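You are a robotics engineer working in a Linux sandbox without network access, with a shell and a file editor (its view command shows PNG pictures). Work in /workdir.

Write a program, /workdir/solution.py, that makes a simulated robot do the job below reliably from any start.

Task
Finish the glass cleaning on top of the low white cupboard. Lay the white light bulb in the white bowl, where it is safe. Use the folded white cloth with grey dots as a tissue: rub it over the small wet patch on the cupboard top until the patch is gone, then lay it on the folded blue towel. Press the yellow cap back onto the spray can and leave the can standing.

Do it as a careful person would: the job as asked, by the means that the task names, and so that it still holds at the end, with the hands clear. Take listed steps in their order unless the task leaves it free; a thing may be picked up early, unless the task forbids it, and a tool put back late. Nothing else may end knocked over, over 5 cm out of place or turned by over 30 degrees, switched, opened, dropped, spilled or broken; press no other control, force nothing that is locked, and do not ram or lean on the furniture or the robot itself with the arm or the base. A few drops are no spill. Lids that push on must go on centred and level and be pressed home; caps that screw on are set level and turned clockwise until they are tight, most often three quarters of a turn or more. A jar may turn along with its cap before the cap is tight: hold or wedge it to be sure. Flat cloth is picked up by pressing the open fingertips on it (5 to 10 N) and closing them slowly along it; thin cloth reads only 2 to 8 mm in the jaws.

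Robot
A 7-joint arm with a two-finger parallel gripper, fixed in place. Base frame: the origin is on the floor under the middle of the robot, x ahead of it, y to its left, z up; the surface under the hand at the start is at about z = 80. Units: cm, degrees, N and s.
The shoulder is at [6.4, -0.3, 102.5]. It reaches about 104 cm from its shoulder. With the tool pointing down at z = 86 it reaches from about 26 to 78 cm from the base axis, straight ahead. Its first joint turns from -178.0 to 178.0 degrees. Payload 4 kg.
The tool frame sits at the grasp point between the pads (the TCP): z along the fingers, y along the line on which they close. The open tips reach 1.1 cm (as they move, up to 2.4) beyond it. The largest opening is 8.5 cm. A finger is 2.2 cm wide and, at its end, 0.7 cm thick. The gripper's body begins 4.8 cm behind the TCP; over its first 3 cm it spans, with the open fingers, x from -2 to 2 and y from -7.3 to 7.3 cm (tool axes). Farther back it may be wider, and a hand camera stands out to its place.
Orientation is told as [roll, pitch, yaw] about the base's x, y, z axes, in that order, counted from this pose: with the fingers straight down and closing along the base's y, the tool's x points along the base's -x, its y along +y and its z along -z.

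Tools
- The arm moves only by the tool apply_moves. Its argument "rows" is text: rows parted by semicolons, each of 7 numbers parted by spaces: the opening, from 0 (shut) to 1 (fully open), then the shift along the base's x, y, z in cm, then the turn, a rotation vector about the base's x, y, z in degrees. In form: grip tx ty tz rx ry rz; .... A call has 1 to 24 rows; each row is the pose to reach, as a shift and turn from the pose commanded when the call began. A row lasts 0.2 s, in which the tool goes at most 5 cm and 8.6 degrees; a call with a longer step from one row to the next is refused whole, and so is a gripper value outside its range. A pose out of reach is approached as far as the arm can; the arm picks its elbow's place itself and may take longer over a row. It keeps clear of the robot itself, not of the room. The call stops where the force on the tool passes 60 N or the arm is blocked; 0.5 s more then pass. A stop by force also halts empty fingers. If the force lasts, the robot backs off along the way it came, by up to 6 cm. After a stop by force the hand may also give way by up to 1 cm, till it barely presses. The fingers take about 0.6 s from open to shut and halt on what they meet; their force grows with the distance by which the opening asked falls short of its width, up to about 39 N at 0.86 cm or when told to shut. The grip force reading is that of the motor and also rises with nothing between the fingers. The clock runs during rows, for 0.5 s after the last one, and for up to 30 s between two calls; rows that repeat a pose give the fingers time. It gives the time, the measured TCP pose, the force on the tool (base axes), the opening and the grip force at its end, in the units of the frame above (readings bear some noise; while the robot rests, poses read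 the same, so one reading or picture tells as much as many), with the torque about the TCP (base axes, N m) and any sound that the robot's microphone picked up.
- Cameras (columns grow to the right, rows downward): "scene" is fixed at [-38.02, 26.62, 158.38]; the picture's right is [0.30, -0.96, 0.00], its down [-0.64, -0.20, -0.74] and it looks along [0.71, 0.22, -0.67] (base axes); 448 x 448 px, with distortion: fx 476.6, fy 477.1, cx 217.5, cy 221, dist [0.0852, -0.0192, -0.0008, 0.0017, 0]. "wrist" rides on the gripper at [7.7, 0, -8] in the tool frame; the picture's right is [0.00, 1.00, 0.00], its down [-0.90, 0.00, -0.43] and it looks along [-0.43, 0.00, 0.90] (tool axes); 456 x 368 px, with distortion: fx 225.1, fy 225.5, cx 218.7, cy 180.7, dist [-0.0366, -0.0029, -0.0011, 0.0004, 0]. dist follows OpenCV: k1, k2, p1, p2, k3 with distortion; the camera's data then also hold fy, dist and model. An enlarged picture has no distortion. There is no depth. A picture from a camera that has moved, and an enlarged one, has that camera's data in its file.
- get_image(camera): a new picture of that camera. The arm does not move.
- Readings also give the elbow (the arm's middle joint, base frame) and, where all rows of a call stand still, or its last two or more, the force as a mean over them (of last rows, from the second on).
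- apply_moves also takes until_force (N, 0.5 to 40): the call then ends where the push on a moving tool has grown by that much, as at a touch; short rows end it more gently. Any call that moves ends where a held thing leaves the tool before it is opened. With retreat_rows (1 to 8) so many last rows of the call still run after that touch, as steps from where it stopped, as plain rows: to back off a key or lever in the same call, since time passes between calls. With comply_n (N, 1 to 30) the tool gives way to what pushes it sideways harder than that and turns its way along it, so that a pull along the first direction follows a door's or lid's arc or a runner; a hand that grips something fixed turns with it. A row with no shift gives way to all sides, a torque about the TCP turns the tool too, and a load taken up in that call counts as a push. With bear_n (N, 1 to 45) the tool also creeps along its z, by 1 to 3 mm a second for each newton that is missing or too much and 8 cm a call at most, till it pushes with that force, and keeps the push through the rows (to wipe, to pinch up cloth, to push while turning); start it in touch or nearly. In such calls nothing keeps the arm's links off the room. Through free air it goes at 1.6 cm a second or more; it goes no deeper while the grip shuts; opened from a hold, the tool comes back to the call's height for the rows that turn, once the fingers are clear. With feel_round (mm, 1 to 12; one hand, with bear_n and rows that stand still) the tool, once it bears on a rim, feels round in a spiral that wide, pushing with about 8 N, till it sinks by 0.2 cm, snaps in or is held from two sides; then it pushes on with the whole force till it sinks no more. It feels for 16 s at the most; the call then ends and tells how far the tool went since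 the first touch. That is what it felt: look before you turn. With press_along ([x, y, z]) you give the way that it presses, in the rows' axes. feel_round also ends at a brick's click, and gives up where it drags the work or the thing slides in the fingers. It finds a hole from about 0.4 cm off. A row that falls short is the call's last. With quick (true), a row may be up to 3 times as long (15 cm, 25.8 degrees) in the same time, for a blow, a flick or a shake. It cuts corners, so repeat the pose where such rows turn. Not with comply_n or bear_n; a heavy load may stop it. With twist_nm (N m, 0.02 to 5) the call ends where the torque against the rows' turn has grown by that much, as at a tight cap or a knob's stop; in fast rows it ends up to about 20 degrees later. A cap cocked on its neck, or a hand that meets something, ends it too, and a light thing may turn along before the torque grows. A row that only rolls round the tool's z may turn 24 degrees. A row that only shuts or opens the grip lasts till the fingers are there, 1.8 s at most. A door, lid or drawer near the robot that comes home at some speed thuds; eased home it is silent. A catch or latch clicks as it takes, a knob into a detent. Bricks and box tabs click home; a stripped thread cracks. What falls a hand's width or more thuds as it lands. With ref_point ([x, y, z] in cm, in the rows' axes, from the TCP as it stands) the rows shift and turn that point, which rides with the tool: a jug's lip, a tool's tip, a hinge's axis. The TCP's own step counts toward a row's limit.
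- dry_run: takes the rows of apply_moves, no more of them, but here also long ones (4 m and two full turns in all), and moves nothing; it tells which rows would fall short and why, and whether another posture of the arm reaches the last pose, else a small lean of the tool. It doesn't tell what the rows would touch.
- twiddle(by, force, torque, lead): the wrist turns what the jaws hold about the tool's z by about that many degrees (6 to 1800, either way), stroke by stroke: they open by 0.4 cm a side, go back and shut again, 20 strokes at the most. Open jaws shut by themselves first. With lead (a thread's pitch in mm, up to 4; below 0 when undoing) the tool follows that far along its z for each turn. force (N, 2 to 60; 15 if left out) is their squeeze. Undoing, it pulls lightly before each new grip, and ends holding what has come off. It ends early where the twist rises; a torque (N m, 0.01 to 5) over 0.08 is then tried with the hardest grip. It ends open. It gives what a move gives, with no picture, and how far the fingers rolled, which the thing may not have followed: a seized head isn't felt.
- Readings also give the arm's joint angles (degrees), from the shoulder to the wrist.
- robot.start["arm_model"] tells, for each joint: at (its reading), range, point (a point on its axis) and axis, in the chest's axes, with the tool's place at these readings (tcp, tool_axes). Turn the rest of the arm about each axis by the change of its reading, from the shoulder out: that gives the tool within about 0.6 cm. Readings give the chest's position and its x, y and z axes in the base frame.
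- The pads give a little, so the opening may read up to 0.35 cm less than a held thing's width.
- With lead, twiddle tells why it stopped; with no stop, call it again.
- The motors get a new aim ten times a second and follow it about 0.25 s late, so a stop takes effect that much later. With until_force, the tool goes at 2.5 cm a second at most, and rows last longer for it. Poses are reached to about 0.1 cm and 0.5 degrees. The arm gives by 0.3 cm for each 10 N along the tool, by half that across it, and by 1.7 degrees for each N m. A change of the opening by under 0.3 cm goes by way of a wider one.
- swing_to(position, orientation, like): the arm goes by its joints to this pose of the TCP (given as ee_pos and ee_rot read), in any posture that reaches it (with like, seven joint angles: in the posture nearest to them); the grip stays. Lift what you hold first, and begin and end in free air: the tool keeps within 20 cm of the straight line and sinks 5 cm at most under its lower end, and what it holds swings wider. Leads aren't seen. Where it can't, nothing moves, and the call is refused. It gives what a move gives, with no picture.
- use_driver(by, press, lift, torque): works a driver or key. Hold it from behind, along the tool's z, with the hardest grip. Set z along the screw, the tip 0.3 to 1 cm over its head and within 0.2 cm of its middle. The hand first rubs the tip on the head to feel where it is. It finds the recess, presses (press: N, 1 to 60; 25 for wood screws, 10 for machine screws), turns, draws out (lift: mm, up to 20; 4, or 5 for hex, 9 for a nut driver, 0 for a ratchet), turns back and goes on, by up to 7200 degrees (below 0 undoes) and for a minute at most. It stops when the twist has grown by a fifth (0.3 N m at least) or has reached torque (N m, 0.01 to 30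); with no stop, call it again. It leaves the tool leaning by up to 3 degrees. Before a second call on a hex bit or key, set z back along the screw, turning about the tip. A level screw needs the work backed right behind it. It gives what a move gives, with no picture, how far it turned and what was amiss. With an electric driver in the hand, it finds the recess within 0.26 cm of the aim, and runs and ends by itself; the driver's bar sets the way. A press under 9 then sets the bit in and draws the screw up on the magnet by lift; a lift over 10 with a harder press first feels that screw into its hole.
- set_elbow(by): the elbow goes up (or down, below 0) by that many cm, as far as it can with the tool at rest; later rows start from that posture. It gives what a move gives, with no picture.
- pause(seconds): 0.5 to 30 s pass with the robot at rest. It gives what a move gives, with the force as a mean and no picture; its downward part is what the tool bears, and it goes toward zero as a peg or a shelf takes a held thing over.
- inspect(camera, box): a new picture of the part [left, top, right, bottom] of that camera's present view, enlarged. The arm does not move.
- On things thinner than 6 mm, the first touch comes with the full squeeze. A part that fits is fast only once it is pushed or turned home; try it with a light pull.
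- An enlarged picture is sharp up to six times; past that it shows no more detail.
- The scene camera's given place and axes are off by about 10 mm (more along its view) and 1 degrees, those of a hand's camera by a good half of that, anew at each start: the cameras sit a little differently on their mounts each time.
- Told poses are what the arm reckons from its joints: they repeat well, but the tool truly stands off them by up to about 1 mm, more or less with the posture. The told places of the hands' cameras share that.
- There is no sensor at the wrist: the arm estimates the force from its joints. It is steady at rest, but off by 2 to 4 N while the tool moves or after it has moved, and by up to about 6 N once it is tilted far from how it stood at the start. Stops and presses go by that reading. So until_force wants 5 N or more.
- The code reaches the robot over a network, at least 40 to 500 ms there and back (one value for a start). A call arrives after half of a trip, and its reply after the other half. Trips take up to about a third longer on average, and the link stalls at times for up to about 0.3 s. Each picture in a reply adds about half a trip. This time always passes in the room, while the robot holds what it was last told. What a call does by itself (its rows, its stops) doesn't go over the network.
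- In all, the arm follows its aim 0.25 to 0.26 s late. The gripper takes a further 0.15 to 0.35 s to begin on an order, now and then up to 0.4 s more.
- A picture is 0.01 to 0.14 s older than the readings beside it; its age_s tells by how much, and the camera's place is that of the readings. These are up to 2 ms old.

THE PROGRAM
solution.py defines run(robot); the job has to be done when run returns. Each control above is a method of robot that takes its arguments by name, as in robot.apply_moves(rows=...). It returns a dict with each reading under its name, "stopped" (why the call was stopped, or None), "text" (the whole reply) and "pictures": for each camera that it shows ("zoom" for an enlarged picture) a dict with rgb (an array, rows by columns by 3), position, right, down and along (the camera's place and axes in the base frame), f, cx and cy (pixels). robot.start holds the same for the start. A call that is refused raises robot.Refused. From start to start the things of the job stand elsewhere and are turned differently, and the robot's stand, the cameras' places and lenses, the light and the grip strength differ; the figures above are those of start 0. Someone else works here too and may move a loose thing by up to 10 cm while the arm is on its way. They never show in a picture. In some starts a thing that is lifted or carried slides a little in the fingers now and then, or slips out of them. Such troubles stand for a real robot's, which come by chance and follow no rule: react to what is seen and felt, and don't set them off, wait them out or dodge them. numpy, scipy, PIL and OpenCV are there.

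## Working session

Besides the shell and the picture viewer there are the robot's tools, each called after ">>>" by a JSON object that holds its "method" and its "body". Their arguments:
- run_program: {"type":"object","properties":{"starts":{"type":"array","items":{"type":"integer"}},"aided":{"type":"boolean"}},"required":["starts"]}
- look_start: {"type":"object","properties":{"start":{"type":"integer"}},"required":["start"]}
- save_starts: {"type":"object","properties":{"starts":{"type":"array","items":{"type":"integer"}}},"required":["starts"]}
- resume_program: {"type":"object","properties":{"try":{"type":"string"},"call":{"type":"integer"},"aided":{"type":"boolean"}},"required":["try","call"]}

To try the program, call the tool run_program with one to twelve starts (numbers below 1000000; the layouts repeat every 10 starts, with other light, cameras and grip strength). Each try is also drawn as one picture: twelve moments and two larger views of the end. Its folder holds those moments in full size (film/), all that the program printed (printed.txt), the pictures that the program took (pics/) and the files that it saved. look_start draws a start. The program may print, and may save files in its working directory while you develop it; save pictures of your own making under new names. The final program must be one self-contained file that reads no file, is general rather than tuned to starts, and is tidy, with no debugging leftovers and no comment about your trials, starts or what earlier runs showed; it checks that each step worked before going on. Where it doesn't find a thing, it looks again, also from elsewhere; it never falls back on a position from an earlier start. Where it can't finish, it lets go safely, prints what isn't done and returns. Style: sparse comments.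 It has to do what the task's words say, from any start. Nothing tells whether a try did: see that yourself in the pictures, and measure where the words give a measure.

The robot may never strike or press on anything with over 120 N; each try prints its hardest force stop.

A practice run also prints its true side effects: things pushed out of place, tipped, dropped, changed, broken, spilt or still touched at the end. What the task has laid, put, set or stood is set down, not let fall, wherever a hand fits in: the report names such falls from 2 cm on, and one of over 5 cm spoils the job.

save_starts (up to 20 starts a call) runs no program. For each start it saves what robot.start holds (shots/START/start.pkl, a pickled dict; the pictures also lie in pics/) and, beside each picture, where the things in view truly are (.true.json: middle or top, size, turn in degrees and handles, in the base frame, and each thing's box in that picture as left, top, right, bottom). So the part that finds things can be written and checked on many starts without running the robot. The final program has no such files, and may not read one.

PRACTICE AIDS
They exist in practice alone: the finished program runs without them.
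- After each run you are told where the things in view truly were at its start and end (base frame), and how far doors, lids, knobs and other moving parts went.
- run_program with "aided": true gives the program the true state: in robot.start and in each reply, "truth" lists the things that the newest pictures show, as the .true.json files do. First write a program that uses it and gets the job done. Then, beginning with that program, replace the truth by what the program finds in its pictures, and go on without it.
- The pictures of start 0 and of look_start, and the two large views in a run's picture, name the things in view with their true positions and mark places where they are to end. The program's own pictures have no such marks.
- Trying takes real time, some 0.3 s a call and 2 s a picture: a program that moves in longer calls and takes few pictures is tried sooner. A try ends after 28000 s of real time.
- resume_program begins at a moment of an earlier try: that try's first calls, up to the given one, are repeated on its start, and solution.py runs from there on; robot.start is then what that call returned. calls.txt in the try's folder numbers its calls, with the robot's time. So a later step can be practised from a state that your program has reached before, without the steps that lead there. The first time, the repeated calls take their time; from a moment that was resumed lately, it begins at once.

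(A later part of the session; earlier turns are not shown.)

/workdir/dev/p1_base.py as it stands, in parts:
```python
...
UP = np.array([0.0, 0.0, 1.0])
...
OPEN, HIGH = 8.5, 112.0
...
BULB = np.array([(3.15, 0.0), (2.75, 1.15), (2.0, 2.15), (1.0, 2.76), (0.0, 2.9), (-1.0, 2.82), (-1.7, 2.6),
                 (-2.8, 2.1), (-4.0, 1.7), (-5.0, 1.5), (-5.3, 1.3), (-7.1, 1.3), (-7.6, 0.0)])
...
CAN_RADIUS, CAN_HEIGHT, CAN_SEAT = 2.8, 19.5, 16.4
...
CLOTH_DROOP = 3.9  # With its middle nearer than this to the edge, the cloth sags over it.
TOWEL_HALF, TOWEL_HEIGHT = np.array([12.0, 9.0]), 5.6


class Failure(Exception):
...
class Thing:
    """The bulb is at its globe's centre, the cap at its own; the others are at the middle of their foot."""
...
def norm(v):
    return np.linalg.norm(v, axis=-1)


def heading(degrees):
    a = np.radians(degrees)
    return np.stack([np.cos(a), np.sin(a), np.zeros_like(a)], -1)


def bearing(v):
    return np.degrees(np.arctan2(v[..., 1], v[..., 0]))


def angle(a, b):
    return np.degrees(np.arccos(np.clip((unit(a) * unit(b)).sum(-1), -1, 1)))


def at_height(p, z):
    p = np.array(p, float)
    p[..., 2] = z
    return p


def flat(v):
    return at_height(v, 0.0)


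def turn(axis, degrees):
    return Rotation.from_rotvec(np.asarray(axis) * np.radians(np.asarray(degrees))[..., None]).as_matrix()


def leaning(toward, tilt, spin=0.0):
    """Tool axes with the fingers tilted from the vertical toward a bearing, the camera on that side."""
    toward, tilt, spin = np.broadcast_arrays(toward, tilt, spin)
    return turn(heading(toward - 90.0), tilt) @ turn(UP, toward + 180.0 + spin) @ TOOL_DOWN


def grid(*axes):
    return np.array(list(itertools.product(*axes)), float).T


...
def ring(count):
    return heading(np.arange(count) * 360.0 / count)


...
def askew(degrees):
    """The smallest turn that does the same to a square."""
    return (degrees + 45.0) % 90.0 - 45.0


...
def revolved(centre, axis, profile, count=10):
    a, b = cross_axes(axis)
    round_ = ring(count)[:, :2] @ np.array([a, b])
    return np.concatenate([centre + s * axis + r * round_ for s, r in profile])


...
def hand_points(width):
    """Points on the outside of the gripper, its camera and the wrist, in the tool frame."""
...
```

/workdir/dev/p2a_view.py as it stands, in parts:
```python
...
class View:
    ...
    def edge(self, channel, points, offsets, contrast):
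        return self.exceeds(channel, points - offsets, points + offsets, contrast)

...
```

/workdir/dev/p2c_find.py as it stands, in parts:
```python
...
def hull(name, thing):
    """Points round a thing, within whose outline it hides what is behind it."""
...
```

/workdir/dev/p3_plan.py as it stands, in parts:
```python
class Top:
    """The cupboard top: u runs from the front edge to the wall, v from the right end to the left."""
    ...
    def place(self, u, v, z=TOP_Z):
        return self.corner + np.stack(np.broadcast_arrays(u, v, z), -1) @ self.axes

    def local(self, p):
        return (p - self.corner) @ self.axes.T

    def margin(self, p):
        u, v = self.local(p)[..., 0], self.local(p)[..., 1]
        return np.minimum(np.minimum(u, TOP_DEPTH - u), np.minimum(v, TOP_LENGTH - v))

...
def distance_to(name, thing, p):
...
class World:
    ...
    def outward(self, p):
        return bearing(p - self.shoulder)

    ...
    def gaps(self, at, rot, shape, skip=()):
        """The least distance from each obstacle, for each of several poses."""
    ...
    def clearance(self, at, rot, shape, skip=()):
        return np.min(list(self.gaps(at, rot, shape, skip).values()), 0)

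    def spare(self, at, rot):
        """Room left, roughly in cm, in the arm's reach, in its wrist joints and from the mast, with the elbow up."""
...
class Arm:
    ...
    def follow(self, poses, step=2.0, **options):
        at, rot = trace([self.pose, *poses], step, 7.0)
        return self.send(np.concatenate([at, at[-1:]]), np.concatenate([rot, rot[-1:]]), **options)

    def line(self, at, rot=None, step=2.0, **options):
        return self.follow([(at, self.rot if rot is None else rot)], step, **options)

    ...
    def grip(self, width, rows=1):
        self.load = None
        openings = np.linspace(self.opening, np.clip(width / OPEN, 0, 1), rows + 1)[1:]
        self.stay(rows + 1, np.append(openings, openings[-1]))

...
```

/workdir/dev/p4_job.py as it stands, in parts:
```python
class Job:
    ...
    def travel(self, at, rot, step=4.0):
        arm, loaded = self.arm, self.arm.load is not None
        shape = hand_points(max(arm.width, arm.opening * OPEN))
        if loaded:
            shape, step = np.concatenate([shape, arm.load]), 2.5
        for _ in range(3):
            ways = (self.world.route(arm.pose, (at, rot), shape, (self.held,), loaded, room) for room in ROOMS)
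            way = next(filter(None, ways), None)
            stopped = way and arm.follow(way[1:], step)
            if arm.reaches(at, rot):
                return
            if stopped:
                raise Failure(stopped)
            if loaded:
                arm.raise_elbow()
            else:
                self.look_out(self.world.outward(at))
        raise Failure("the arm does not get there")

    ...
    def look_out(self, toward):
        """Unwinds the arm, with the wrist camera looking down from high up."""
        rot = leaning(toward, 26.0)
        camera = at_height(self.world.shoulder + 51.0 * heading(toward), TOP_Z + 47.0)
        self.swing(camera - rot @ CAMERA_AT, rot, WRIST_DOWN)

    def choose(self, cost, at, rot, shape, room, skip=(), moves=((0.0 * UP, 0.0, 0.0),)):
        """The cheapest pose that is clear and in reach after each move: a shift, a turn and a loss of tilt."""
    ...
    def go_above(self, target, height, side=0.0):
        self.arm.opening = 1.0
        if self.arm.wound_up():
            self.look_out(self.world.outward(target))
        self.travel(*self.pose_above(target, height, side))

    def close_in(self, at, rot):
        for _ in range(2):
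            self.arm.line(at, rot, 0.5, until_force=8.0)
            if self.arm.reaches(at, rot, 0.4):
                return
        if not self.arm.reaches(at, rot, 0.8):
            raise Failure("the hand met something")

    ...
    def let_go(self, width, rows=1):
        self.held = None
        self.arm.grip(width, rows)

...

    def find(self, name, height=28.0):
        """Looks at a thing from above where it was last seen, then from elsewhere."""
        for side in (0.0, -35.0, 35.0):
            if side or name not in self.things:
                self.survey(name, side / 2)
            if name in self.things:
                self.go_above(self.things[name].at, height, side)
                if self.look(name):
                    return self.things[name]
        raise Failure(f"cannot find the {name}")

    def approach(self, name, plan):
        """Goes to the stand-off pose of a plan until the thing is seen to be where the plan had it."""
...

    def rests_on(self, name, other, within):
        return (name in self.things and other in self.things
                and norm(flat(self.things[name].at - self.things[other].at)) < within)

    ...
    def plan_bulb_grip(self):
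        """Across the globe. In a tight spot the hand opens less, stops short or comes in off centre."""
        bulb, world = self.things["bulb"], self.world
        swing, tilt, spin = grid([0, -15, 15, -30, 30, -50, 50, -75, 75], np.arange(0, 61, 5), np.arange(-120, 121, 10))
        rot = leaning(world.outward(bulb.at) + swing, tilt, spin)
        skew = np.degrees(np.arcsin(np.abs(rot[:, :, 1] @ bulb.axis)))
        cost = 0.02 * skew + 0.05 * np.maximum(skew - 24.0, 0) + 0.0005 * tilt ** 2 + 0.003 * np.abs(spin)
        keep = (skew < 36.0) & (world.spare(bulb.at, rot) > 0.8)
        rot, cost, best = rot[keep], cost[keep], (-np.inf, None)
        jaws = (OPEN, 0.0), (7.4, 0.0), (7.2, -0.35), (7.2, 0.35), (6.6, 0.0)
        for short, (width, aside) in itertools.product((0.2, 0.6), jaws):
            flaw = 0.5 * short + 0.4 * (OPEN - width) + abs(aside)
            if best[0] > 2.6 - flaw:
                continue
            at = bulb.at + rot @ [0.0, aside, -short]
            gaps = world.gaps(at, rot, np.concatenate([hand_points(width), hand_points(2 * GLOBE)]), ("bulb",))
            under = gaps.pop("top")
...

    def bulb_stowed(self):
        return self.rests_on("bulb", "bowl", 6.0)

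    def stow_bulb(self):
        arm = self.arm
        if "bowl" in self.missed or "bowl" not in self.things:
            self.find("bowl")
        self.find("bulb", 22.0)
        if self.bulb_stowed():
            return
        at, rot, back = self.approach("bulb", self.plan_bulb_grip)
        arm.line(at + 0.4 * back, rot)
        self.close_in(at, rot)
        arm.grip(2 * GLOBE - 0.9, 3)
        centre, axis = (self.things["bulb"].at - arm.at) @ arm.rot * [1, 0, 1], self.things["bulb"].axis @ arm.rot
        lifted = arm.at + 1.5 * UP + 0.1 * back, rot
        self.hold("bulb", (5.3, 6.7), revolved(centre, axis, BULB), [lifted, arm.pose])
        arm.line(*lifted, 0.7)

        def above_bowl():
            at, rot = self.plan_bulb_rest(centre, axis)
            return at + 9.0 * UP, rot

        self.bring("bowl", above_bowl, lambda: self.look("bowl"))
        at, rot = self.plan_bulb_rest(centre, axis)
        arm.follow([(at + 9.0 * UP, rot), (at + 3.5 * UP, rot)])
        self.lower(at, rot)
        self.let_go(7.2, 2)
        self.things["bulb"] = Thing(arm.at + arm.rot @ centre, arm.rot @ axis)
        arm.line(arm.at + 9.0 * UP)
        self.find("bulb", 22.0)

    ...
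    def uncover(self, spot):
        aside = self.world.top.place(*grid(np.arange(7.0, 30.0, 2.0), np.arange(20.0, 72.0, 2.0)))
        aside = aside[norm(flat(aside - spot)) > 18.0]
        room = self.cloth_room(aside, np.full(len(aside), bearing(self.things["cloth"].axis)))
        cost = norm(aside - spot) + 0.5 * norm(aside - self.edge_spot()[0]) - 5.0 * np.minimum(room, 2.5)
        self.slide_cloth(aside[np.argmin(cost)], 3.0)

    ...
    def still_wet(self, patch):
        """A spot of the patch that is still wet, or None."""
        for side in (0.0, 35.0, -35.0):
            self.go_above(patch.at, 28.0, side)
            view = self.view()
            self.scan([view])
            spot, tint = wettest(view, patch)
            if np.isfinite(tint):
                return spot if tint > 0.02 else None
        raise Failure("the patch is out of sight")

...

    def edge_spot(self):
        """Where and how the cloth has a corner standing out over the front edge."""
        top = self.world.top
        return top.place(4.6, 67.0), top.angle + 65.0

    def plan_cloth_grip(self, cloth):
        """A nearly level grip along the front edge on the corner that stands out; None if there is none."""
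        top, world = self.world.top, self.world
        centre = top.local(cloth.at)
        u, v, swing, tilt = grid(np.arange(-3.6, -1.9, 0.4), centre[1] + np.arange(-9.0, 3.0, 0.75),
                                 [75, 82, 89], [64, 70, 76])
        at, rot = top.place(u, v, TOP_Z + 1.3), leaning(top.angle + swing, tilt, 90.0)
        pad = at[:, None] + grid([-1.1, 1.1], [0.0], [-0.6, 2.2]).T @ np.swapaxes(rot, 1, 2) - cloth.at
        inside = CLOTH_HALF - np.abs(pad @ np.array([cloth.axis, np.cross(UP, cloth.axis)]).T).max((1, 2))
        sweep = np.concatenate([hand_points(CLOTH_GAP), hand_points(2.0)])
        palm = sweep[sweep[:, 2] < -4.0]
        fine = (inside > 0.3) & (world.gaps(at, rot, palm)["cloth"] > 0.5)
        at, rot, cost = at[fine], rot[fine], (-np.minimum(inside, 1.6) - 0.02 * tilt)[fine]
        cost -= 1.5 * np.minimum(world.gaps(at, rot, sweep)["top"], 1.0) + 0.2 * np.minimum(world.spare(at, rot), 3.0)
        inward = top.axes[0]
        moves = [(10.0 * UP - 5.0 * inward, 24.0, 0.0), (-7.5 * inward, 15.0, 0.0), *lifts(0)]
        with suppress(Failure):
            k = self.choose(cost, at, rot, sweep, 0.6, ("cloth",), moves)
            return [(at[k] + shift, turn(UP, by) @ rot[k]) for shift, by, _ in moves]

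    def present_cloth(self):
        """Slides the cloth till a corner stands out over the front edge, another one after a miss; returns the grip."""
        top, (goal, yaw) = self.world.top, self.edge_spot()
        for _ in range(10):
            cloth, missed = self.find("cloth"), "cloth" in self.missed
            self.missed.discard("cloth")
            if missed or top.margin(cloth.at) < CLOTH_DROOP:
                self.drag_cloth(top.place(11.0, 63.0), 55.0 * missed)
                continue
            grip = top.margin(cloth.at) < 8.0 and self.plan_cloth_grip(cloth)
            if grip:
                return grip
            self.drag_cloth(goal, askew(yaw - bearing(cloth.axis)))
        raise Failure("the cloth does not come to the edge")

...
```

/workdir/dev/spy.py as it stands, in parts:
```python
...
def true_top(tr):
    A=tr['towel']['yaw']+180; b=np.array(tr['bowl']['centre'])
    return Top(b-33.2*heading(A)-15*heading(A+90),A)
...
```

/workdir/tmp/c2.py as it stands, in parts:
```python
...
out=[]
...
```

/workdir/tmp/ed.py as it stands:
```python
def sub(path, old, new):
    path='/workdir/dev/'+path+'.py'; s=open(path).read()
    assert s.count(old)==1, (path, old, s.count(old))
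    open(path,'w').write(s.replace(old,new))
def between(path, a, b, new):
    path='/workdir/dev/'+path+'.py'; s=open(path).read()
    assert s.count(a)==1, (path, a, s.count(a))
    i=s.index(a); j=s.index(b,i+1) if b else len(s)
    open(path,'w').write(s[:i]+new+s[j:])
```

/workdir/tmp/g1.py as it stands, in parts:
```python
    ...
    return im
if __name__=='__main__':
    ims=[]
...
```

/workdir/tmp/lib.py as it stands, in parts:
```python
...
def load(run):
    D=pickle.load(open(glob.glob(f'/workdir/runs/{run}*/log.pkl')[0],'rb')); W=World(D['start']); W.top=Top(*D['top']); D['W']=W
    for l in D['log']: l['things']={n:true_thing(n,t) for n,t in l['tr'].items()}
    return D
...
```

View /workdir/tmp/a.png

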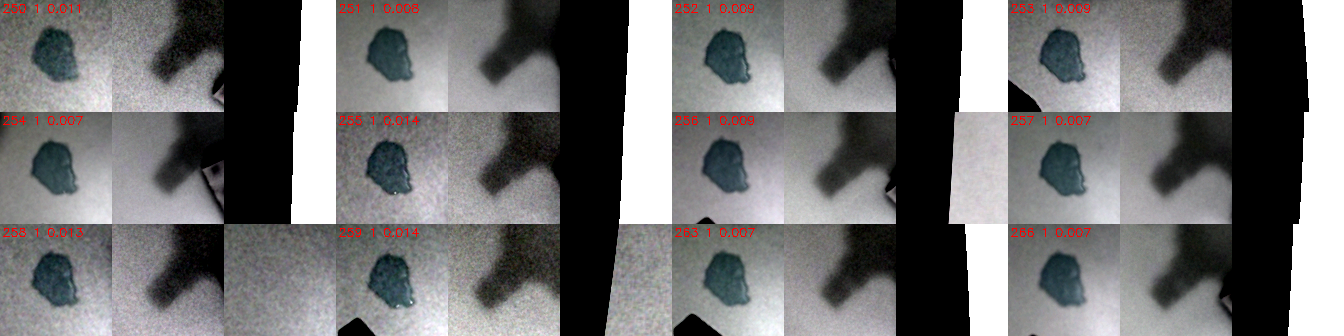

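```bash
cd /workdir && export OMP_NUM_THREADS=1 && ls tmp/*.py | tr '\n' ' '; echo; head -50 tmp/t5.py; echo ......; head -50 tmp/t6.py; cat > tmp/l1.py <<'EOF'
exec(open('/workdir/tmp/lib.py').read())
for s in range(250,260):
    D=load(f'028_start{s}'); tr=D['log'][5]['tr']; T=true_top(tr); W=D['W']
    print(s,'ang',T.angle%360,'shoulder',T.local(W.shoulder)[:2].round(1),'base',T.local(np.zeros(3))[:2].round(1),'start',np.round(D['start']['ee_pos']),D['start']['ee_rot'],'scene',np.round(D['start']['pictures']['scene']['position']),np.round(D['start']['pictures']['scene']['along'],2), {n:(T.local(np.array(tr[n]['centre']))[:2].round(1).tolist(),round((tr[n]['yaw']-T.angle)%360)) for n in ('bulb','can','cloth')})
EOF
python3 tmp/l1.py
```

```text
tmp/c1.py tmp/c2.py tmp/c3.py tmp/c4.py tmp/c5.py tmp/c6.py tmp/c7.py tmp/c8.py tmp/c9.py tmp/cache.py tmp/calls.py tmp/capm.py tmp/d1.py tmp/d10.py tmp/d11.py tmp/d12.py tmp/d13.py tmp/d2.py tmp/d3.py tmp/d4.py tmp/d5.py tmp/d6.py tmp/d7.py tmp/d8.py tmp/d9.py tmp/data.py tmp/e.py tmp/e1.py tmp/ed.py tmp/f1.py tmp/f2.py tmp/f3.py tmp/f4.py tmp/f5.py tmp/fits.py tmp/g1.py tmp/g2.py tmp/g3.py tmp/g4.py tmp/g5.py tmp/g6.py tmp/g7.py tmp/g8.py tmp/hand.py tmp/kin.py tmp/lib.py tmp/m1.py tmp/m2.py tmp/m3.py tmp/m4.py tmp/m5.py tmp/mast.py tmp/mast2.py tmp/ml.py tmp/mont.py tmp/prof.py tmp/rect.py tmp/t2.py tmp/t3.py tmp/t4.py tmp/t5.py tmp/t6.py tmp/t_plan.py tmp/w1.py 
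exec(open('/workdir/tmp/lib.py').read())
NAMES = {'light bulb':'bulb','serving bowl':'bowl','folded cleaning cloth':'cloth','folded hand towel':'towel','furniture polish can':'can','lid':'cap'}
rng=np.random.default_rng(int(sys.argv[2]) if len(sys.argv)>2 else 0)
WHO=sys.argv[3].split(',') if len(sys.argv)>3 else ['bulb','bulb','can','cap','bowl']
def setup(s,move):
    st=pickle.load(open(f'shots/{s}/start.pkl','rb')); tr={NAMES[t['name']]:t for t in json.load(open(f'shots/{s}/pics/000_scene.true.json'))['things'] if t['name'] in NAMES}
    job=Job(NS(start=st,Refused=Exception)); job.world.top=top=true_top(tr)
    for n,t in tr.items(): job.things[n]=true_thing(n,t)
    job.things['cap']=Thing(top.place(32.9,36,82.6)); note=''
    if move:
        name=rng.choice(WHO); th=job.things[name]
        for _ in range(200):
            at=th.at+rng.uniform(3,10)*heading(rng.uniform(0,360)); axis=turn(UP,rng.uniform(-30,30))@th.axis
            pts={'bulb':lambda:revolved(at,axis,BULB),'can':lambda:at+UP*3+2.8*ring(12),'cap':lambda:at+2.85*ring(12),'bowl':lambda:np.concatenate([at+UP*h+r*ring(24) for h,r in BOWL])}[name]()
            if top.margin(pts).min()>(-.9 if name=="bowl" else 0.5) and min(distance_to(n,t,pts).min() for n,t in job.things.items() if n!=name)>1.0: break
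        else: at,axis=th.at,th.axis
        job.things[name]=Thing(at,axis); note=f'{name}->{top.local(at)[:2].round(1)}'
    return job,note
def rt(job,a,b,shape,skip=(),low=0.):
    t=time.time(); w=next(filter(None,(job.world.route(a,b,shape,skip,low,room) for room in (2.5,1.8,1.0))),None)
    if w is None: raise Failure('no route')
    return f"{len(w)-2}v z{max(p[2] for p,_ in w):.0f}"
for k in range(int(sys.argv[1])):
    s=k%10; job,note=setup(s,k>=10); top=job.world.top; out=[]; W=job.world
    try:
        b=job.things['bulb']; look=job.pose_above(b.at,22.); t=time.time()
        at,rot,back,w=job.plan_bulb_grip(); g=W.gaps(at[None],rot[None],hand_points(w),('bulb',)); u=g.pop('top')[0]
        out.append('%.1fs tilt %.0f w%.1f skew %.0f off %s room %.1f under %.1f'%(time.time()-t,angle(rot[:,2],-UP),w,90-angle(rot[:,1],b.axis),((at-b.at)@rot)[1:],min(g.values())[0],u)); out.append(rt(job,look,(at+back,rot),hand_points(w)))
        job.arm.at,job.arm.rot=at,rot; c=(b.at-at)@rot*[1,0,1]; ax=b.axis@rot
        a2,r2=job.plan_bulb_rest(c,ax); out.append('slope %.0f'%(90-angle(r2@ax,UP)))
        out.append(rt(job,(at+1.5*UP+0.1*back,rot),(a2+9*UP,r2),np.concatenate([hand_points(5.8),revolved(c,ax,BULB)]),('bulb',),1.0))
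    except Failure as e: out.append('BULB FAIL '+str(e)+str(top.local(b.at).round(1)))
    job.things['bulb']=Thing(job.things['bowl'].at+4*UP,heading(0.))
    try:
        cap=job.things['cap']; look=job.pose_above(cap.at,22.)
        at,rot,back,w=job.plan_cap_grip(); out.append('| cap tilt %.0f w%.1f swing %.0f'%(angle(rot[:,2],-UP),w,bearing(rot[:,0])-W.outward(at))); out.append(rt(job,look,(at+back,rot),hand_points(w)))
        c=(cap.at-at)@rot; load=revolved(c,rot[2],[(-2.6,CAP_RADIUS),(2.6,CAP_RADIUS)]); a2,r2=job.plan_cap_seat(rot,c)
        out.append(rt(job,(at+4*UP,rot),(a2+5*UP-7*unit(flat(r2[:,0])),r2),np.concatenate([hand_points(5.6),load]),('cap',),1.0))
    except Failure as e: out.append('CAP FAIL '+str(e)+str(top.local(job.things['can'].at).round(1)))
    print(s,note,'  '.join(out),flush=True)
......
exec(open('/workdir/tmp/t5.py').read().split('for k in range(int(sys.argv[1]))')[0])
print(angle_between(leaning(20.,45.)@turn([0,-1.,0],30.),leaning(20.,15.)))
for k in range(int(sys.argv[1])):
    s=k%10; job,note=setup(s,k>=30); top=job.world.top; W=job.world; out=[]; arm=job.arm
    job.things['bulb']=Thing(job.things['bowl'].at+4*UP,heading(0.)); job.things['cloth']=Thing(job.things['towel'].at+5.6*UP,heading(0.))
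    while True:
        axis=-UP if rng.random()<0.2 else heading(rng.uniform(0,360)); at=top.place(min(rng.normal(30,9),39.8),rng.normal(45,10),82.7); pts=revolved(at,axis,CAP)
        if top.local(pts)[:,0].max()<43 and top.margin(at)>1 and min(distance_to(n,t,pts).min() for n,t in job.things.items() if n!='cap')>0.1: break
    job.things['cap']=Thing(at,axis); t=time.time()
    def grip_cap(plan):
        cap=job.things['cap']; look=job.pose_above(cap.at,22.)
        at,rot,back,w=plan(); out.append('t%.0f w%.1f'%(angle(rot[:,2],-UP),w)); out.append(rt(job,look,(at+back,rot),hand_points(w)))
        arm.at,arm.rot=at+4*UP,rot; c=(cap.at-at)@rot; ax=cap.axis@rot; arm.load=revolved(c,ax,CAP); return c,ax
    def travel(at,rot):
        out.append('-> t%.0f turn %.0f'%(angle(rot[:,2],-UP),angle_between(arm.rot,rot))); out.append(rt(job,arm.pose,(at,rot),np.concatenate([hand_points(5.6),arm.load]),('cap',),1.0)+' |')
    job.grip_cap=grip_cap; job.travel=travel; job.lower=job.let_go=arm.line=lambda *a,**k:None
    try:
        for _ in range(5):
            cap=job.things['cap']; out.append('%s %s'%(top.local(cap.at)[:2].round(0),'UP' if cap.axis[2]>.5 else 'inv' if cap.axis[2]<-.5 else '%.0f'%((bearing(cap.axis)-W.outward(cap.at))%360)))
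            if cap.axis[2]>.5: grip_cap(job.plan_cap_grip); break
            try: job.tipping_place(cap.at[None],fallen_bearings(cap,180),1.5); step=job.tip_cap
            except Failure: step=job.shift_cap
            step()
        else: out.append('LOOP')
    except Failure as e: out.append('FAIL '+str(e)+' can'+str(top.local(job.things['can'].at)[:2].round(1)))
    print(s,'%.0fs'%(time.time()-t),' '.join(out),flush=True)
250 ang 45.0 shoulder [-28.2  19.3] base [-32.1  24. ] start [ 39.  15. 122.] [0.0, -0.1, 0.1] scene [-38.  21. 157.] [ 0.7   0.27 -0.66] {'bulb': ([35.0, 63.7], 165), 'can': ([29.7, 53.7], 215), 'cloth': ([11.0, 46.1], 67)}
251 ang 45.0 shoulder [-32.5  19.4] base [-37.2  24. ] start [  6.  37. 111.] [0.1, 0.0, 0.0] scene [ 79.  16. 161.] [-0.56  0.34 -0.76] {'bulb': ([27.8, 63.9], 58), 'can': ([30.4, 48.7], 34), 'cloth': ([12.6, 42.6], 358)}
252 ang 45.0 shoulder [-27.5  19.4] base [-32.1  24. ] start [  6.  37. 111.] [0.1, 0.0, 0.1] scene [ 41. -14. 166.] [-0.18  0.64 -0.75] {'bulb': ([35.3, 76.0], 354), 'can': ([34.5, 51.4], 211), 'cloth': ([12.4, 47.7], 24)}
253 ang 45.0 shoulder [-32.5  14.3] base [-37.1  19. ] start [ -3.  38. 113.] [0.0, 0.0, 0.1] scene [ 53. -10. 151.] [-0.34  0.69 -0.64] {'bulb': ([26.2, 65.1], 268), 'can': ([27.2, 45.9], 96), 'cloth': ([13.0, 46.0], 180)}
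254 ang 0.0 shoulder [-25.7  18.7] base [-32.1  19. ] start [ 28.  25. 118.] [0.0, 0.0, 0.0] scene [ 30. -60. 188.] [ 0.16  0.66 -0.73] {'bulb': ([22.2, 75.9], 180), 'can': ([33.6, 44.4], 102), 'cloth': ([14.3, 43.9], 11)}
255 ang 45.0 shoulder [-32.8  19.2] base [-37.2  24. ] start [ 30.  31. 113.] [0.0, 0.0, 0.0] scene [ 78.  12. 160.] [-0.54  0.41 -0.73] {'bulb': ([29.5, 68.0], 70), 'can': ([32.0, 54.1], 255), 'cloth': ([15.1, 46.4], 289)}
256 ang 45.0 shoulder [-32.9  19.2] base [-37.2  24. ] start [ 29.  24. 121.] [0.0, 0.0, 0.0] scene [ 68.   4. 163.] [-0.43  0.51 -0.74] {'bulb': ([29.8, 67.6], 16), 'can': ([35.3, 53.7], 33), 'cloth': ([15.5, 45.3], 51)}
257 ang 45.0 shoulder [-32.4  19.6] base [-37.2  24. ] start [ 36.  12. 114.] [0.0, 0.0, 0.0] scene [ 59. -17. 154.] [-0.32  0.71 -0.63] {'bulb': ([38.6, 60.8], 258), 'can': ([35.7, 46.3], 267), 'cloth': ([16.5, 43.6], 252)}
258 ang 45.0 shoulder [-27.9  19.2] base [-32.1  24. ] start [ 31.  21. 120.] [0.0, 0.1, 0.1] scene [ 64. -10. 149.] [-0.45  0.64 -0.62] {'bulb': ([36.3, 53.3], 5), 'can': ([29.3, 44.5], 228), 'cloth': ([12.6, 49.3], 280)}
259 ang 0.0 shoulder [-30.7  23.6] base [-37.1  24. ] start [ 28.  25. 113.] [0.0, 0.0, 0.0] scene [ 25. -35. 172.] [ 0.38  0.49 -0.79] {'bulb': ([38.0, 74.2], 56), 'can': ([31.4, 53.4], 79), 'cloth': ([13.5, 47.0], 277)}
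```

```bash
cd /workdir && export OMP_NUM_THREADS=1 && cat > tmp/mock.py <<'EOF'
exec(open('/workdir/tmp/lib.py').read())
ST=pickle.load(open('/workdir/shots/0/start.pkl','rb'))
class MArm(Arm):
    def send(s,at,rot,openings=None,**o):
        if openings is not None: s.opening=float(openings[-1])
        if 'bear_n' in o: at=at_height(at,s.at[2])
        sp=s.job.world.spare(at,rot).min()
        if sp<s.job.least[0]: s.job.least=(sp,sys._getframe(2).f_code.co_name+'/'+sys._getframe(3).f_code.co_name)
        s.at,s.rot=at[-1].copy(),rot[-1].copy(); s.width=max(s.opening*OPEN,s.job.wid); s.heard='snap'; return ''
    def swing(s,at,rot,like):
        if s.job.world.spare(at[None],rot[None])[0]<-3: raise KeyError()
        s.at,s.rot=at,rot
    def raise_elbow(s): pass
    def wound_up(s): return False
class Mock(Job):
    def __init__(s,top,things):
        Job.__init__(s,NS(start=ST,Refused=KeyError)); s.arm=MArm(s.robot); s.arm.job=s; s.least=(9,''); s.wid=0
        s.world.top=top; s.things.update(things); s.notes=[]; s.drags=0
    def view(s): return None
    def scan(s,*a,**k): return True
    def hold(s,name,widths,load,way_back): s.held,s.arm.load,s.way_back=name,load,way_back
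    def lower(s,at,rot): s.arm.line(at,rot)
    def bring(s,name,stand_off,sighted): s.travel(*stand_off())
    def still_wet(s,patch): s.go_above(patch.at,28.0)
    def stand_cap(s): s.find('cap',22.0)
    def drag_cloth(s,goal,spin=0.0):
        b=s.things['cloth']; Job.drag_cloth(s,goal,spin); a=s.things['cloth']; s.drags+=1
        s.things['cloth']=Thing(b.at+s.rng.uniform(0.7,1.0)*(a.at-b.at),turn(UP,s.rng.normal(0,6))@a.axis)
def layout(rng,top):
    T={'bowl':Thing(top.place(33.2,15.)),'towel':Thing(top.place(11.9,21.),heading(top.angle+90.)),'cap':Thing(top.place(32.9,36,82.6)),'patch':Thing(top.place(14.7,66.))}
    def put(n,make,pts,gap):
        while True:
            t=make(); p=pts(t)
            if top.margin(p).min()>0.5 and min(distance_to(m,o,p).min() for m,o in T.items() if m!='patch')>gap and norm(flat(p-T['patch'].at)).min()>3: T[n]=t; return
    put('can',lambda:Thing(top.place(rng.uniform(24,38),rng.uniform(42,57))),lambda t:t.at+UP+2.8*ring(12),2.0)
    put('cloth',lambda:Thing(top.place(rng.uniform(9,19),rng.uniform(40,52)),heading(rng.uniform(0,360))),lambda t:hull('cloth',t),1.0)
    def bulb():
        h=heading(rng.uniform(0,360)); return Thing(top.place(rng.uniform(18,39),rng.uniform(50,77),82.9)+2.15*h,h*0.97+0.24*UP)
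    put('bulb',bulb,lambda t:revolved(t.at,t.axis,BULB),1.5)
    return T
def trial(u,v,ang,seed):
    rng=np.random.default_rng(seed); top=Top(-u*heading(ang)-v*heading(ang+90.),ang); j=Mock(top,layout(rng,top)); j.rng=rng; out=[]
    was={n:top.local(j.things[n].at)[:2].round().tolist() for n in('bulb','can','cloth')}
    j.look_out(j.world.outward(top.place(20.,35.)))
    for step in (j.survey,j.stow_bulb,j.wipe,j.lay_cloth,j.fit_cap):
        try: step()
        except Failure as e:
            import traceback; out.append(step.__name__+':'+'/'.join(f.name for f in traceback.extract_tb(sys.exc_info()[2])[2:]))
            j.held=j.arm.load=None; j.arm.at=at_height(j.arm.at,HIGH)
            if step==j.stow_bulb: j.things['bulb']=Thing(j.things['bowl'].at+4*UP,heading(0.))
            if step==j.lay_cloth: j.things['cloth']=Thing(j.things['towel'].at+5.6*UP,heading(0.))
    print(u,v,ang,seed,'drags',j.drags,'spare %.1f %s'%j.least,('FAIL '+' '.join(out)+' '+str(was)) if out else 'ok',flush=True)
    return j
if __name__=='__main__':
    US,VS,AS,SEEDS=[eval(a) for a in sys.argv[1:5]]
    for ang in AS:
        for u in US:
            for v in VS:
                for seed in SEEDS: trial(float(u),float(v),float(ang),seed+(0 if len(sys.argv)>5 else 1000*(abs(u)+v+abs(ang))))
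EOF
(timeout 560 python3 tmp/mock.py "[-27,-32,-37,-42]" "[14,19,24,29,34]" "[0]" "[0]" > tmp/o1.txt 2>&1 &  timeout 560 python3 tmp/mock.py "[-27,-32,-37,-42]" "[14,19,24,29,34]" "[45]" "[0]" > tmp/o2.txt 2>&1; wait); cat tmp/o1.txt tmp/o2.txt
```

```text
-27.0 14.0 0.0 41000 drags 4 spare 1.0 take_cloth/lay_cloth ok
-27.0 19.0 0.0 46000 drags 14 spare 1.0 travel/go_above FAIL lay_cloth:take_cloth/present_cloth {'bulb': [26.0, 67.0], 'can': [31.0, 50.0], 'cloth': [11.0, 50.0]}
-27.0 24.0 0.0 51000 drags 14 spare 0.9 travel/go_above FAIL lay_cloth:take_cloth/present_cloth {'bulb': [35.0, 65.0], 'can': [35.0, 45.0], 'cloth': [15.0, 47.0]}
-27.0 29.0 0.0 56000 drags 15 spare 0.7 travel/go_above FAIL stow_bulb:approach/plan_bulb_grip lay_cloth:take_cloth/present_cloth {'bulb': [35.0, 57.0], 'can': [26.0, 56.0], 'cloth': [13.0, 48.0]}
-27.0 34.0 0.0 61000 drags 15 spare 0.9 line/close_in FAIL lay_cloth:take_cloth/present_cloth {'bulb': [31.0, 63.0], 'can': [26.0, 54.0], 'cloth': [18.0, 46.0]}
-32.0 14.0 0.0 46000 drags 6 spare -2.6 line/swing ok
-32.0 19.0 0.0 51000 drags 6 spare -3.6 line/swing ok
-32.0 24.0 0.0 56000 drags 6 spare -2.2 line/swing FAIL stow_bulb:approach/plan_bulb_grip {'bulb': [35.0, 57.0], 'can': [26.0, 56.0], 'cloth': [13.0, 48.0]}
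-32.0 29.0 0.0 61000 drags 15 spare 1.1 travel/bring FAIL lay_cloth:take_cloth/present_cloth {'bulb': [31.0, 63.0], 'can': [26.0, 54.0], 'cloth': [18.0, 46.0]}
-32.0 34.0 0.0 66000 drags 13 spare 0.9 travel/go_above FAIL lay_cloth:take_cloth/present_cloth {'bulb': [29.0, 60.0], 'can': [30.0, 48.0], 'cloth': [14.0, 46.0]}
-37.0 14.0 0.0 51000 drags 5 spare -3.2 line/swing ok
-37.0 19.0 0.0 56000 drags 6 spare -1.7 line/swing ok
-37.0 24.0 0.0 61000 drags 7 spare -1.5 line/swing ok
-37.0 29.0 0.0 66000 drags 4 spare -2.6 line/swing ok
-37.0 34.0 0.0 71000 drags 6 spare 0.6 line/close_in ok
-42.0 14.0 0.0 56000 drags 6 spare -2.6 line/swing ok
-42.0 19.0 0.0 61000 drags 7 spare -1.0 line/swing FAIL stow_bulb:approach/plan_bulb_grip {'bulb': [31.0, 63.0], 'can': [26.0, 54.0], 'cloth': [18.0, 46.0]}
-42.0 24.0 0.0 66000 drags 4 spare -2.0 line/swing ok
-42.0 29.0 0.0 71000 drags 6 spare 1.0 line/stow_bulb ok
-42.0 34.0 0.0 76000 drags 4 spare -1.9 line/swing ok
-27.0 14.0 45.0 86000 drags 4 spare -3.4 line/swing ok
-27.0 19.0 45.0 91000 drags 7 spare -3.4 line/swing FAIL stow_bulb:approach/plan_bulb_grip {'bulb': [36.0, 53.0], 'can': [24.0, 53.0], 'cloth': [10.0, 43.0]}
-27.0 24.0 45.0 96000 drags 4 spare -0.5 take_cloth/lay_cloth ok
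-27.0 29.0 45.0 101000 drags 14 spare 0.5 travel/press_cloth FAIL lay_cloth:take_cloth/present_cloth {'bulb': [35.0, 68.0], 'can': [36.0, 44.0], 'cloth': [18.0, 50.0]}
-27.0 34.0 45.0 106000 drags 13 spare 0.0 travel/go_above FAIL lay_cloth:take_cloth/present_cloth {'bulb': [29.0, 59.0], 'can': [36.0, 54.0], 'cloth': [13.0, 50.0]}
-32.0 14.0 45.0 91000 drags 7 spare -2.5 line/swing FAIL stow_bulb:approach/plan_bulb_grip {'bulb': [36.0, 53.0], 'can': [24.0, 53.0], 'cloth': [10.0, 43.0]}
-32.0 19.0 45.0 96000 drags 4 spare -2.3 line/swing ok
-32.0 24.0 45.0 101000 drags 6 spare -1.8 line/swing ok
-32.0 29.0 45.0 106000 drags 5 spare -2.5 line/swing ok
-32.0 34.0 45.0 111000 drags 4 spare -2.5 line/swing ok
-37.0 14.0 45.0 96000 drags 4 spare -1.3 line/swing ok
-37.0 19.0 45.0 101000 drags 6 spare -2.6 line/swing ok
-37.0 24.0 45.0 106000 drags 5 spare -1.8 line/swing ok
-37.0 29.0 45.0 111000 drags 4 spare -1.8 line/swing ok
-37.0 34.0 45.0 116000 drags 3 spare -2.9 line/swing ok
-42.0 14.0 45.0 101000 drags 6 spare 0.8 drag_cloth/drag_cloth FAIL lay_cloth:bring/travel {'bulb': [35.0, 68.0], 'can': [36.0, 44.0], 'cloth': [18.0, 50.0]}
-42.0 19.0 45.0 106000 drags 5 spare -0.6 line/swing ok
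-42.0 24.0 45.0 111000 drags 4 spare -1.3 line/swing ok
-42.0 29.0 45.0 116000 drags 3 spare -2.4 line/swing ok
-42.0 34.0 45.0 121000 drags 6 spare -0.9 line/swing ok
```

```bash
cd /workdir && export OMP_NUM_THREADS=1 && python3 - <<'EOF'
s=open('/workdir/tmp/mock.py').read()
s=s.replace("rng.uniform(24,38),rng.uniform(42,57)","rng.uniform(26,38),rng.uniform(43,55.5)").replace("rng.uniform(9,19),rng.uniform(40,52)","rng.uniform(10,17.5),rng.uniform(41.5,50.5)")
s=s.replace("""        h=heading(rng.uniform(0,360)); return Thing(top.place(rng.uniform(18,39),rng.uniform(50,77),82.9)+2.15*h,h*0.97+0.24*UP)
""","""        while True:
            h=heading(rng.uniform(0,360)); c=top.place(rng.uniform(20,40),rng.uniform(51,77),82.9)
            if norm(flat(c-T['can'].at))>10: return Thing(c+2.15*h,h*0.97+0.24*UP)
""")
open('/workdir/tmp/mock.py','w').write(s)
EOF
cat > tmp/mb.py <<'EOF'
__name__='x'; exec(open('/workdir/tmp/mock.py').read())
STANDS=[(-32,24,45),(-37,24,45),(-37,19,45),(-32,19,0),(-37,24,0),(-32,19,45),(-37,19,0),(-32,24,0),(-37,29,45),(-42,24,45)]
def make(seed):
    u,v,ang=map(float,STANDS[seed%10]); rng=np.random.default_rng(seed); top=Top(-u*heading(ang)-v*heading(ang+90.),ang); j=Mock(top,layout(rng,top)); j.rng=rng; return j
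if len(sys.argv)>1 and sys.argv[0].endswith('mb.py'):
  for seed in eval(sys.argv[1]):
    j=make(seed); W=j.world; top=W.top; b=j.things['bulb']; t=time.time()
    was={n:top.local(j.things[n].at)[:2].round(1).tolist() for n in('bulb','can')}
    try:
        at,rot,back,w=j.plan_bulb_grip(); g=W.gaps(at[None],rot[None],hand_points(w),('bulb',)); u=g.pop('top')[0]
        r='tilt %.0f swing %.0f w%.1f skew %.0f room %.1f under %.1f'%(angle(rot[:,2],-UP),(bearing(rot[:,2])-W.outward(at)+180)%360-180,w,90-angle(rot[:,1],b.axis),min(g.values())[0],u)
    except Failure: r='FAIL'
    print(seed,STANDS[seed%10],was,'yaw %.0f'%((bearing(b.axis)-top.angle)%360),r,'%.1fs'%(time.time()-t),flush=True)
EOF
(timeout 570 python3 tmp/mb.py "range(0,150)" > tmp/o1.txt 2>&1 &  timeout 570 python3 tmp/mb.py "range(150,300)" > tmp/o2.txt 2>&1; wait); cat tmp/o1.txt tmp/o2.txt | wc -l; grep -h FAIL tmp/o1.txt tmp/o2.txt; grep -h "room 0\.[0-4]" tmp/o1.txt tmp/o2.txt
```

```text
300
42 (-37, 19, 45) {'bulb': [36.5, 69.7], 'can': [35.3, 48.5]} yaw 306 FAIL 1.3s
102 (-37, 19, 45) {'bulb': [36.7, 67.5], 'can': [27.9, 50.3]} yaw 122 FAIL 1.5s
242 (-37, 19, 45) {'bulb': [34.6, 60.1], 'can': [27.0, 53.9]} yaw 208 FAIL 4.1s
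273 (-32, 19, 0) {'bulb': [38.0, 60.2], 'can': [28.3, 53.1]} yaw 293 tilt 20 swing -50 w7.2 skew 12 room 0.1 under 0.4 4.0s
```

```bash
cd /workdir && export OMP_NUM_THREADS=1 && cat > tmp/mc.py <<'EOF'
__name__='x'; exec(open('/workdir/tmp/mock.py').read())
for ang in (0,45,90,-45):
  for u in (-27,-32,-37,-42,-47):
    line=[]
    for v in (9,14,19,24,29,34,39):
        top=Top(-u*heading(float(ang))-v*heading(ang+90.),float(ang)); j=Mock(top,layout(np.random.default_rng(0),top)); s=''
        for ve in (51,55,59,63,67,71):
            c=j.things['cloth']=Thing(top.place(5.0,float(ve)),heading(ang+65.))
            try: g=j.plan_cloth_grip(c)
            except Exception as e: g=None
            s+='#' if g else '.'
        line.append(s)
    print(ang,u,' '.join(line),flush=True)
EOF
time python3 tmp/mc.py
```

```text
0 -27 ..###. ...### .....# ...... ...... ...... ......
0 -32 ###### .##### ...### ....## .#...# ..#... ...#..
0 -37 ###### ###### ###### ###### ###### ###### ######
0 -42 ###### ###### ###### ###### ###### ###### ######
0 -47 ###### ###### ###### ###### ###### ###### ######
45 -27 ####.. ..###. ...### ....## .....# ...... ......
45 -32 ###### ###### ###### ###### ###### ###### .#####
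45 -37 ###### ###### ###### ###### ###### ###### ######
45 -42 ###### ###### ###### ###### ###### ###### ######
45 -47 ###### ###### ###### ###### ###### ###### ######
90 -27 ...... ...... ...... ...... ...... ...... ......
90 -32 ...... ...... ...... ...... ...... ...... ......
90 -37 ...... ...... #..... ##.... ###... ####.. .#####
90 -42 ...... ...... #..... ##.... ###... #####. ######
90 -47 ...... ...... #..... ##.... ####.. #####. ######
-45 -27 ...### ....## .....# ...... ...... ...... ......
-45 -32 ###### ###### ###### ###### .##### ..#### #..###
-45 -37 ###### ###### ###### ###### ###### ###### ######
-45 -42 ###### ###### ###### ###### ###### ###### ######
-45 -47 ###### ###### ###### ###### ###### ###### ######
real	6m4.877s
user	5m15.159s
sys	0m47.783s
```

```bash
cd /workdir && export OMP_NUM_THREADS=1 && cat > tmp/e1.py <<'EOF'
import sys; sys.path.insert(0,'/workdir/tmp')
from ed import *
between('p4_job','    def edge_spot(self)','    def plan_cloth_grip','''    def edge_spot(self):
        """The cloth as it should lie for the grip, with a corner standing out over the front edge."""
        top = self.world.top
        spots = [Thing(top.place(4.6, v), heading(top.angle + 65.0)) for v in (67.0, 71.0, 63.0, 59.0, 55.0)]
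        return next(filter(self.plan_cloth_grip, spots), spots[0])

''')
sub('p4_job','''        palm = sweep[sweep[:, 2] < -4.0]
        fine = (inside > 0.3) & (world.gaps(at, rot, palm)["cloth"] > 0.5)
''','''        palm = at[:, None] + sweep[sweep[:, 2] < -4.0] @ np.swapaxes(rot, 1, 2)
        fine = (inside > 0.3) & (distance_to("cloth", cloth, palm).min(1) > 0.5)
''')
sub('p4_job','self.edge_spot()[0]','self.edge_spot().at')
sub('p4_job','top, (goal, yaw) = self.world.top, self.edge_spot()','top, goal = self.world.top, self.edge_spot()')
sub('p4_job','self.drag_cloth(top.place(11.0, 63.0), 55.0 * missed)','self.drag_cloth(goal.at + [6.4, -4.0, 0.0] @ top.axes, 55.0 * missed)')
sub('p4_job','self.drag_cloth(goal, askew(yaw - bearing(cloth.axis)))','self.drag_cloth(goal.at, askew(bearing(goal.axis) - bearing(cloth.axis)))')
sub('p4_job','''        swing, tilt, spin = grid([0, -15, 15, -30, 30, -50, 50, -75, 75], np.arange(0, 61, 5), np.arange(-120, 121, 10))
''','''        swings = [0, -10, 10, -20, 20, -35, 35, -50, 50, -70, 70, -90, 90]
        swing, tilt, spin = grid(swings, np.arange(0, 71, 5), np.arange(-120, 121, 10))
''')
sub('p4_job','''        cost = 0.02 * skew + 0.05 * np.maximum(skew - 24.0, 0) + 0.0005 * tilt ** 2 + 0.003 * np.abs(spin)
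        keep = (skew < 36.0) & (world.spare(bulb.at, rot) > 0.8)
''','''        cost = np.interp(skew, [0, 24, 36, 52], [0, 0.5, 1.3, 5.0]) + 0.0005 * tilt ** 2 + 0.003 * np.abs(spin)
        keep = (skew < 52.0) & (world.spare(bulb.at, rot) > 0.8)
''')
EOF
python3 tmp/e1.py; python3 tmp/mb.py "[42,102,242,273]"; (timeout 500 python3 tmp/mb.py "range(300,390)" > tmp/o1.txt 2>&1 &  timeout 500 python3 tmp/mb.py "range(400,490)" > tmp/o2.txt 2>&1; wait); cat tmp/o1.txt tmp/o2.txt | wc -l; grep -h FAIL tmp/o1.txt tmp/o2.txt; grep -hE "room 0\.[0-4]|skew -?(3[6-9]|[45][0-9])|tilt (6|7)[05]" tmp/o1.txt tmp/o2.txt
```

```text
42 (-37, 19, 45) {'bulb': [36.5, 69.7], 'can': [35.3, 48.5]} yaw 306 tilt 50 swing -35 w8.5 skew 36 room 4.7 under 0.5 5.5s
102 (-37, 19, 45) {'bulb': [36.7, 67.5], 'can': [27.9, 50.3]} yaw 122 tilt 45 swing -35 w8.5 skew -47 room 4.2 under 0.6 4.6s
242 (-37, 19, 45) {'bulb': [34.6, 60.1], 'can': [27.0, 53.9]} yaw 208 FAIL 15.0s
273 (-32, 19, 0) {'bulb': [38.0, 60.2], 'can': [28.3, 53.1]} yaw 293 tilt 50 swing -70 w8.5 skew 20 room 0.9 under 1.1 18.3s
180
355 (-32, 19, 45) {'bulb': [37.3, 57.0], 'can': [28.5, 51.6]} yaw 308 FAIL 8.1s
469 (-42, 24, 45) {'bulb': [38.0, 66.1], 'can': [32.1, 55.2]} yaw 101 FAIL 2.6s
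471 (-37, 24, 45) {'bulb': [37.4, 61.6], 'can': [27.5, 54.7]} yaw 250 FAIL 5.7s
332 (-37, 19, 45) {'bulb': [33.5, 73.5], 'can': [27.6, 52.5]} yaw 131 tilt 35 swing 10 w8.5 skew -43 room 3.6 under 0.5 3.2s
409 (-42, 24, 45) {'bulb': [34.7, 67.6], 'can': [29.7, 47.4]} yaw 124 tilt 35 swing 20 w8.5 skew -36 room 2.6 under 0.5 3.4s
472 (-37, 19, 45) {'bulb': [34.8, 68.5], 'can': [32.5, 49.1]} yaw 133 tilt 40 swing -35 w8.5 skew -37 room 6.1 under 0.8 3.0s
```

```bash
cd /workdir && export OMP_NUM_THREADS=1 && cat > tmp/md.py <<'EOF'
exec(open('/workdir/tmp/mb.py').read())
for seed in eval(sys.argv[1]):
    j=make(seed); W=j.world; can=j.things['can']; b=j.things['bulb']; o=W.outward(b.at); out=[]
    side=(can.at-b.at)@heading(o+90.)
    for d in (90,135,180,225,270):
        j.things['can']=Thing(can.at+4.0*heading(o+d))
        try:
            at,rot,back,w=j.plan_bulb_grip(); g=W.gaps(at[None],rot[None],hand_points(w),('bulb',)); g.pop('top')
            out.append('%d: room %.1f skew %.0f w%.1f'%(d,min(g.values())[0],90-angle(rot[:,1],b.axis),w))
        except Failure: out.append('%d: -'%d)
    print(seed,'side %.1f'%side,' | '.join(out),flush=True)
EOF
(python3 tmp/md.py "[242,355]" > tmp/o1.txt 2>&1 &  python3 tmp/md.py "[469,471]" > tmp/o2.txt 2>&1; wait); cat tmp/o1.txt tmp/o2.txt
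```

```text
242 side -0.9 90: room 0.2 skew -50 w6.6 | 135: room 1.4 skew -15 w8.5 | 180: room 2.3 skew 13 w8.5 | 225: room 3.0 skew 4 w8.5 | 270: room 1.3 skew -12 w7.4
355 side 0.3 90: - | 135: - | 180: room 2.2 skew 14 w6.6 | 225: room 1.7 skew 14 w8.5 | 270: room 0.9 skew 14 w7.2
469 side -6.2 90: - | 135: - | 180: room 1.2 skew -49 w7.2 | 225: room 0.6 skew -35 w7.4 | 270: room 0.6 skew -35 w7.4
471 side -0.8 90: - | 135: room 0.6 skew 18 w7.2 | 180: room 0.8 skew -21 w7.4 | 225: room 1.9 skew 33 w7.2 | 270: room 1.5 skew 33 w8.5
```

```bash
cd /workdir && export OMP_NUM_THREADS=1 && cat > tmp/e1.py <<'EOF'
import sys,re; sys.path.insert(0,'/workdir/tmp')
from ed import *
p='/workdir/dev/p4_job.py'; s=open(p).read()
s=s.replace('rests_on','close_to')
s=re.sub(r'self\.find\(("\w+"|name), \d+\.0\)',r'self.find(\1)',s)
open(p,'w').write(s)
sub('p4_job','def find(self, name, height=28.0):','def find(self, name):')
sub('p4_job','self.go_above(self.things[name].at, height, side)','self.go_above(self.things[name].at, VIEW_HEIGHT[name], side)')
sub('p4_job','self.go_above(patch.at, 28.0, side)','self.go_above(patch.at, VIEW_HEIGHT["patch"], side)')
sub('p1_base','''TOWEL_HALF, TOWEL_HEIGHT = np.array([12.0, 9.0]), 5.6
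''','''TOWEL_HALF, TOWEL_HEIGHT = np.array([12.0, 9.0]), 5.6
VIEW_HEIGHT = {"bulb": 22.0, "cap": 22.0, "bowl": 28.0, "cloth": 28.0, "patch": 28.0, "towel": 32.0, "can": 36.0}
''')
sub('p4_job','''    def bulb_stowed(self):''','''    def shift_can(self):
        """Makes way for the hand by setting the can a little further from the bulb."""
        arm, world, can = self.arm, self.world, self.find("can")
        spots = can.at + 4.0 * ring(16)
        room = world.clearance(spots, turn(UP, np.zeros(16)), CAN_RADIUS * ring(12) + UP, ("can", "top"))
        shift = spots[np.argmax(norm(spots - self.things["bulb"].at) + 10.0 * np.minimum(room, 1.0))] - can.at

        def plan():
            swing, tilt = grid(np.arange(-60, 61, 15), [50, 60, 70])
            rot = leaning(world.outward(can.at) + swing, tilt)
            at = np.tile(self.things["can"].at + 13.5 * UP, (len(rot), 1))
            k = self.choose(np.abs(swing) + tilt, at, rot, hand_points(OPEN), 0.6)
            return at[k], rot[k], -9.0 * rot[k, :, 2], OPEN

        at, rot, back = self.approach("can", plan)
        self.close_in(at, rot)
        arm.grip(2 * CAN_RADIUS - 1.3, 3)
        self.hold("can", (5.0, 6.0), (hull("can", self.things["can"]) - at) @ rot, [(at + 0.6 * UP, rot), arm.pose])
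        arm.follow([(at + 0.6 * UP, rot), (at + 0.6 * UP + shift, rot)], 0.5)
        arm.line(at + shift, rot, 0.3, until_force=5.0)
        self.let_go(OPEN, 3)
        self.things["can"] = Thing(self.things["can"].at + shift)
        arm.line(arm.at + back, step=1.0)

    def bulb_stowed(self):''')
sub('p4_job','''            return
        at, rot, back = self.approach("bulb", self.plan_bulb_grip)
''','''            return
        if self.close_to("can", "bulb", 16.0):
            try:
                self.plan_bulb_grip()
            except Failure:
                return self.shift_can()
        at, rot, back = self.approach("bulb", self.plan_bulb_grip)
''')
s=open('/workdir/tmp/mock.py').read().replace("s.find('cap',22.0)","s.find('cap')").replace("        try: step()\n","        try:\n            for _ in range(3):\n                step()\n                if step!=j.stow_bulb or j.bulb_stowed(): break\n                j.notes.append('can shifted')\n").replace("else 'ok',flush","else 'ok',*j.notes,flush")
open('/workdir/tmp/mock.py','w').write(s)
EOF
python3 tmp/e1.py; grep -n "self.find(" dev/p4_job.py | head -30; cat > tmp/me.py <<'EOF'
exec(open('/workdir/tmp/mb.py').read())
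for seed in eval(sys.argv[1]): trial(*map(float,STANDS[seed%10]),seed)
EOF
(python3 tmp/me.py "[242,355]" > tmp/o1.txt 2>&1 &  python3 tmp/me.py "[469,471]" > tmp/o2.txt 2>&1; wait); cat tmp/o1.txt tmp/o2.txt
```

```text
238:                self.find(name)
314:        arm, world, can = self.arm, self.world, self.find("can")
342:            self.find("bowl")
343:        self.find("bulb")
371:        self.find("bulb")
422:            cloth = self.find("cloth")
459:            self.uncover(self.find("cloth").at)
460:            self.find("patch")
462:            self.find("cloth")
502:            cloth, missed = self.find("cloth"), "cloth" in self.missed
551:            self.find("cloth")
554:        self.find("towel")
578:        self.find("cloth")
664:            seen = self.find("cap")
695:            self.find("can")
-37.0 19.0 45.0 242 drags 6 spare -3.1 line/shift_can ok can shifted
-32.0 19.0 45.0 355 drags 6 spare -5.3 line/shift_can ok can shifted can shifted
-42.0 24.0 45.0 469 drags 4 spare -2.9 line/swing ok can shifted
-37.0 24.0 45.0 471 drags 7 spare -2.1 line/swing ok can shifted
```

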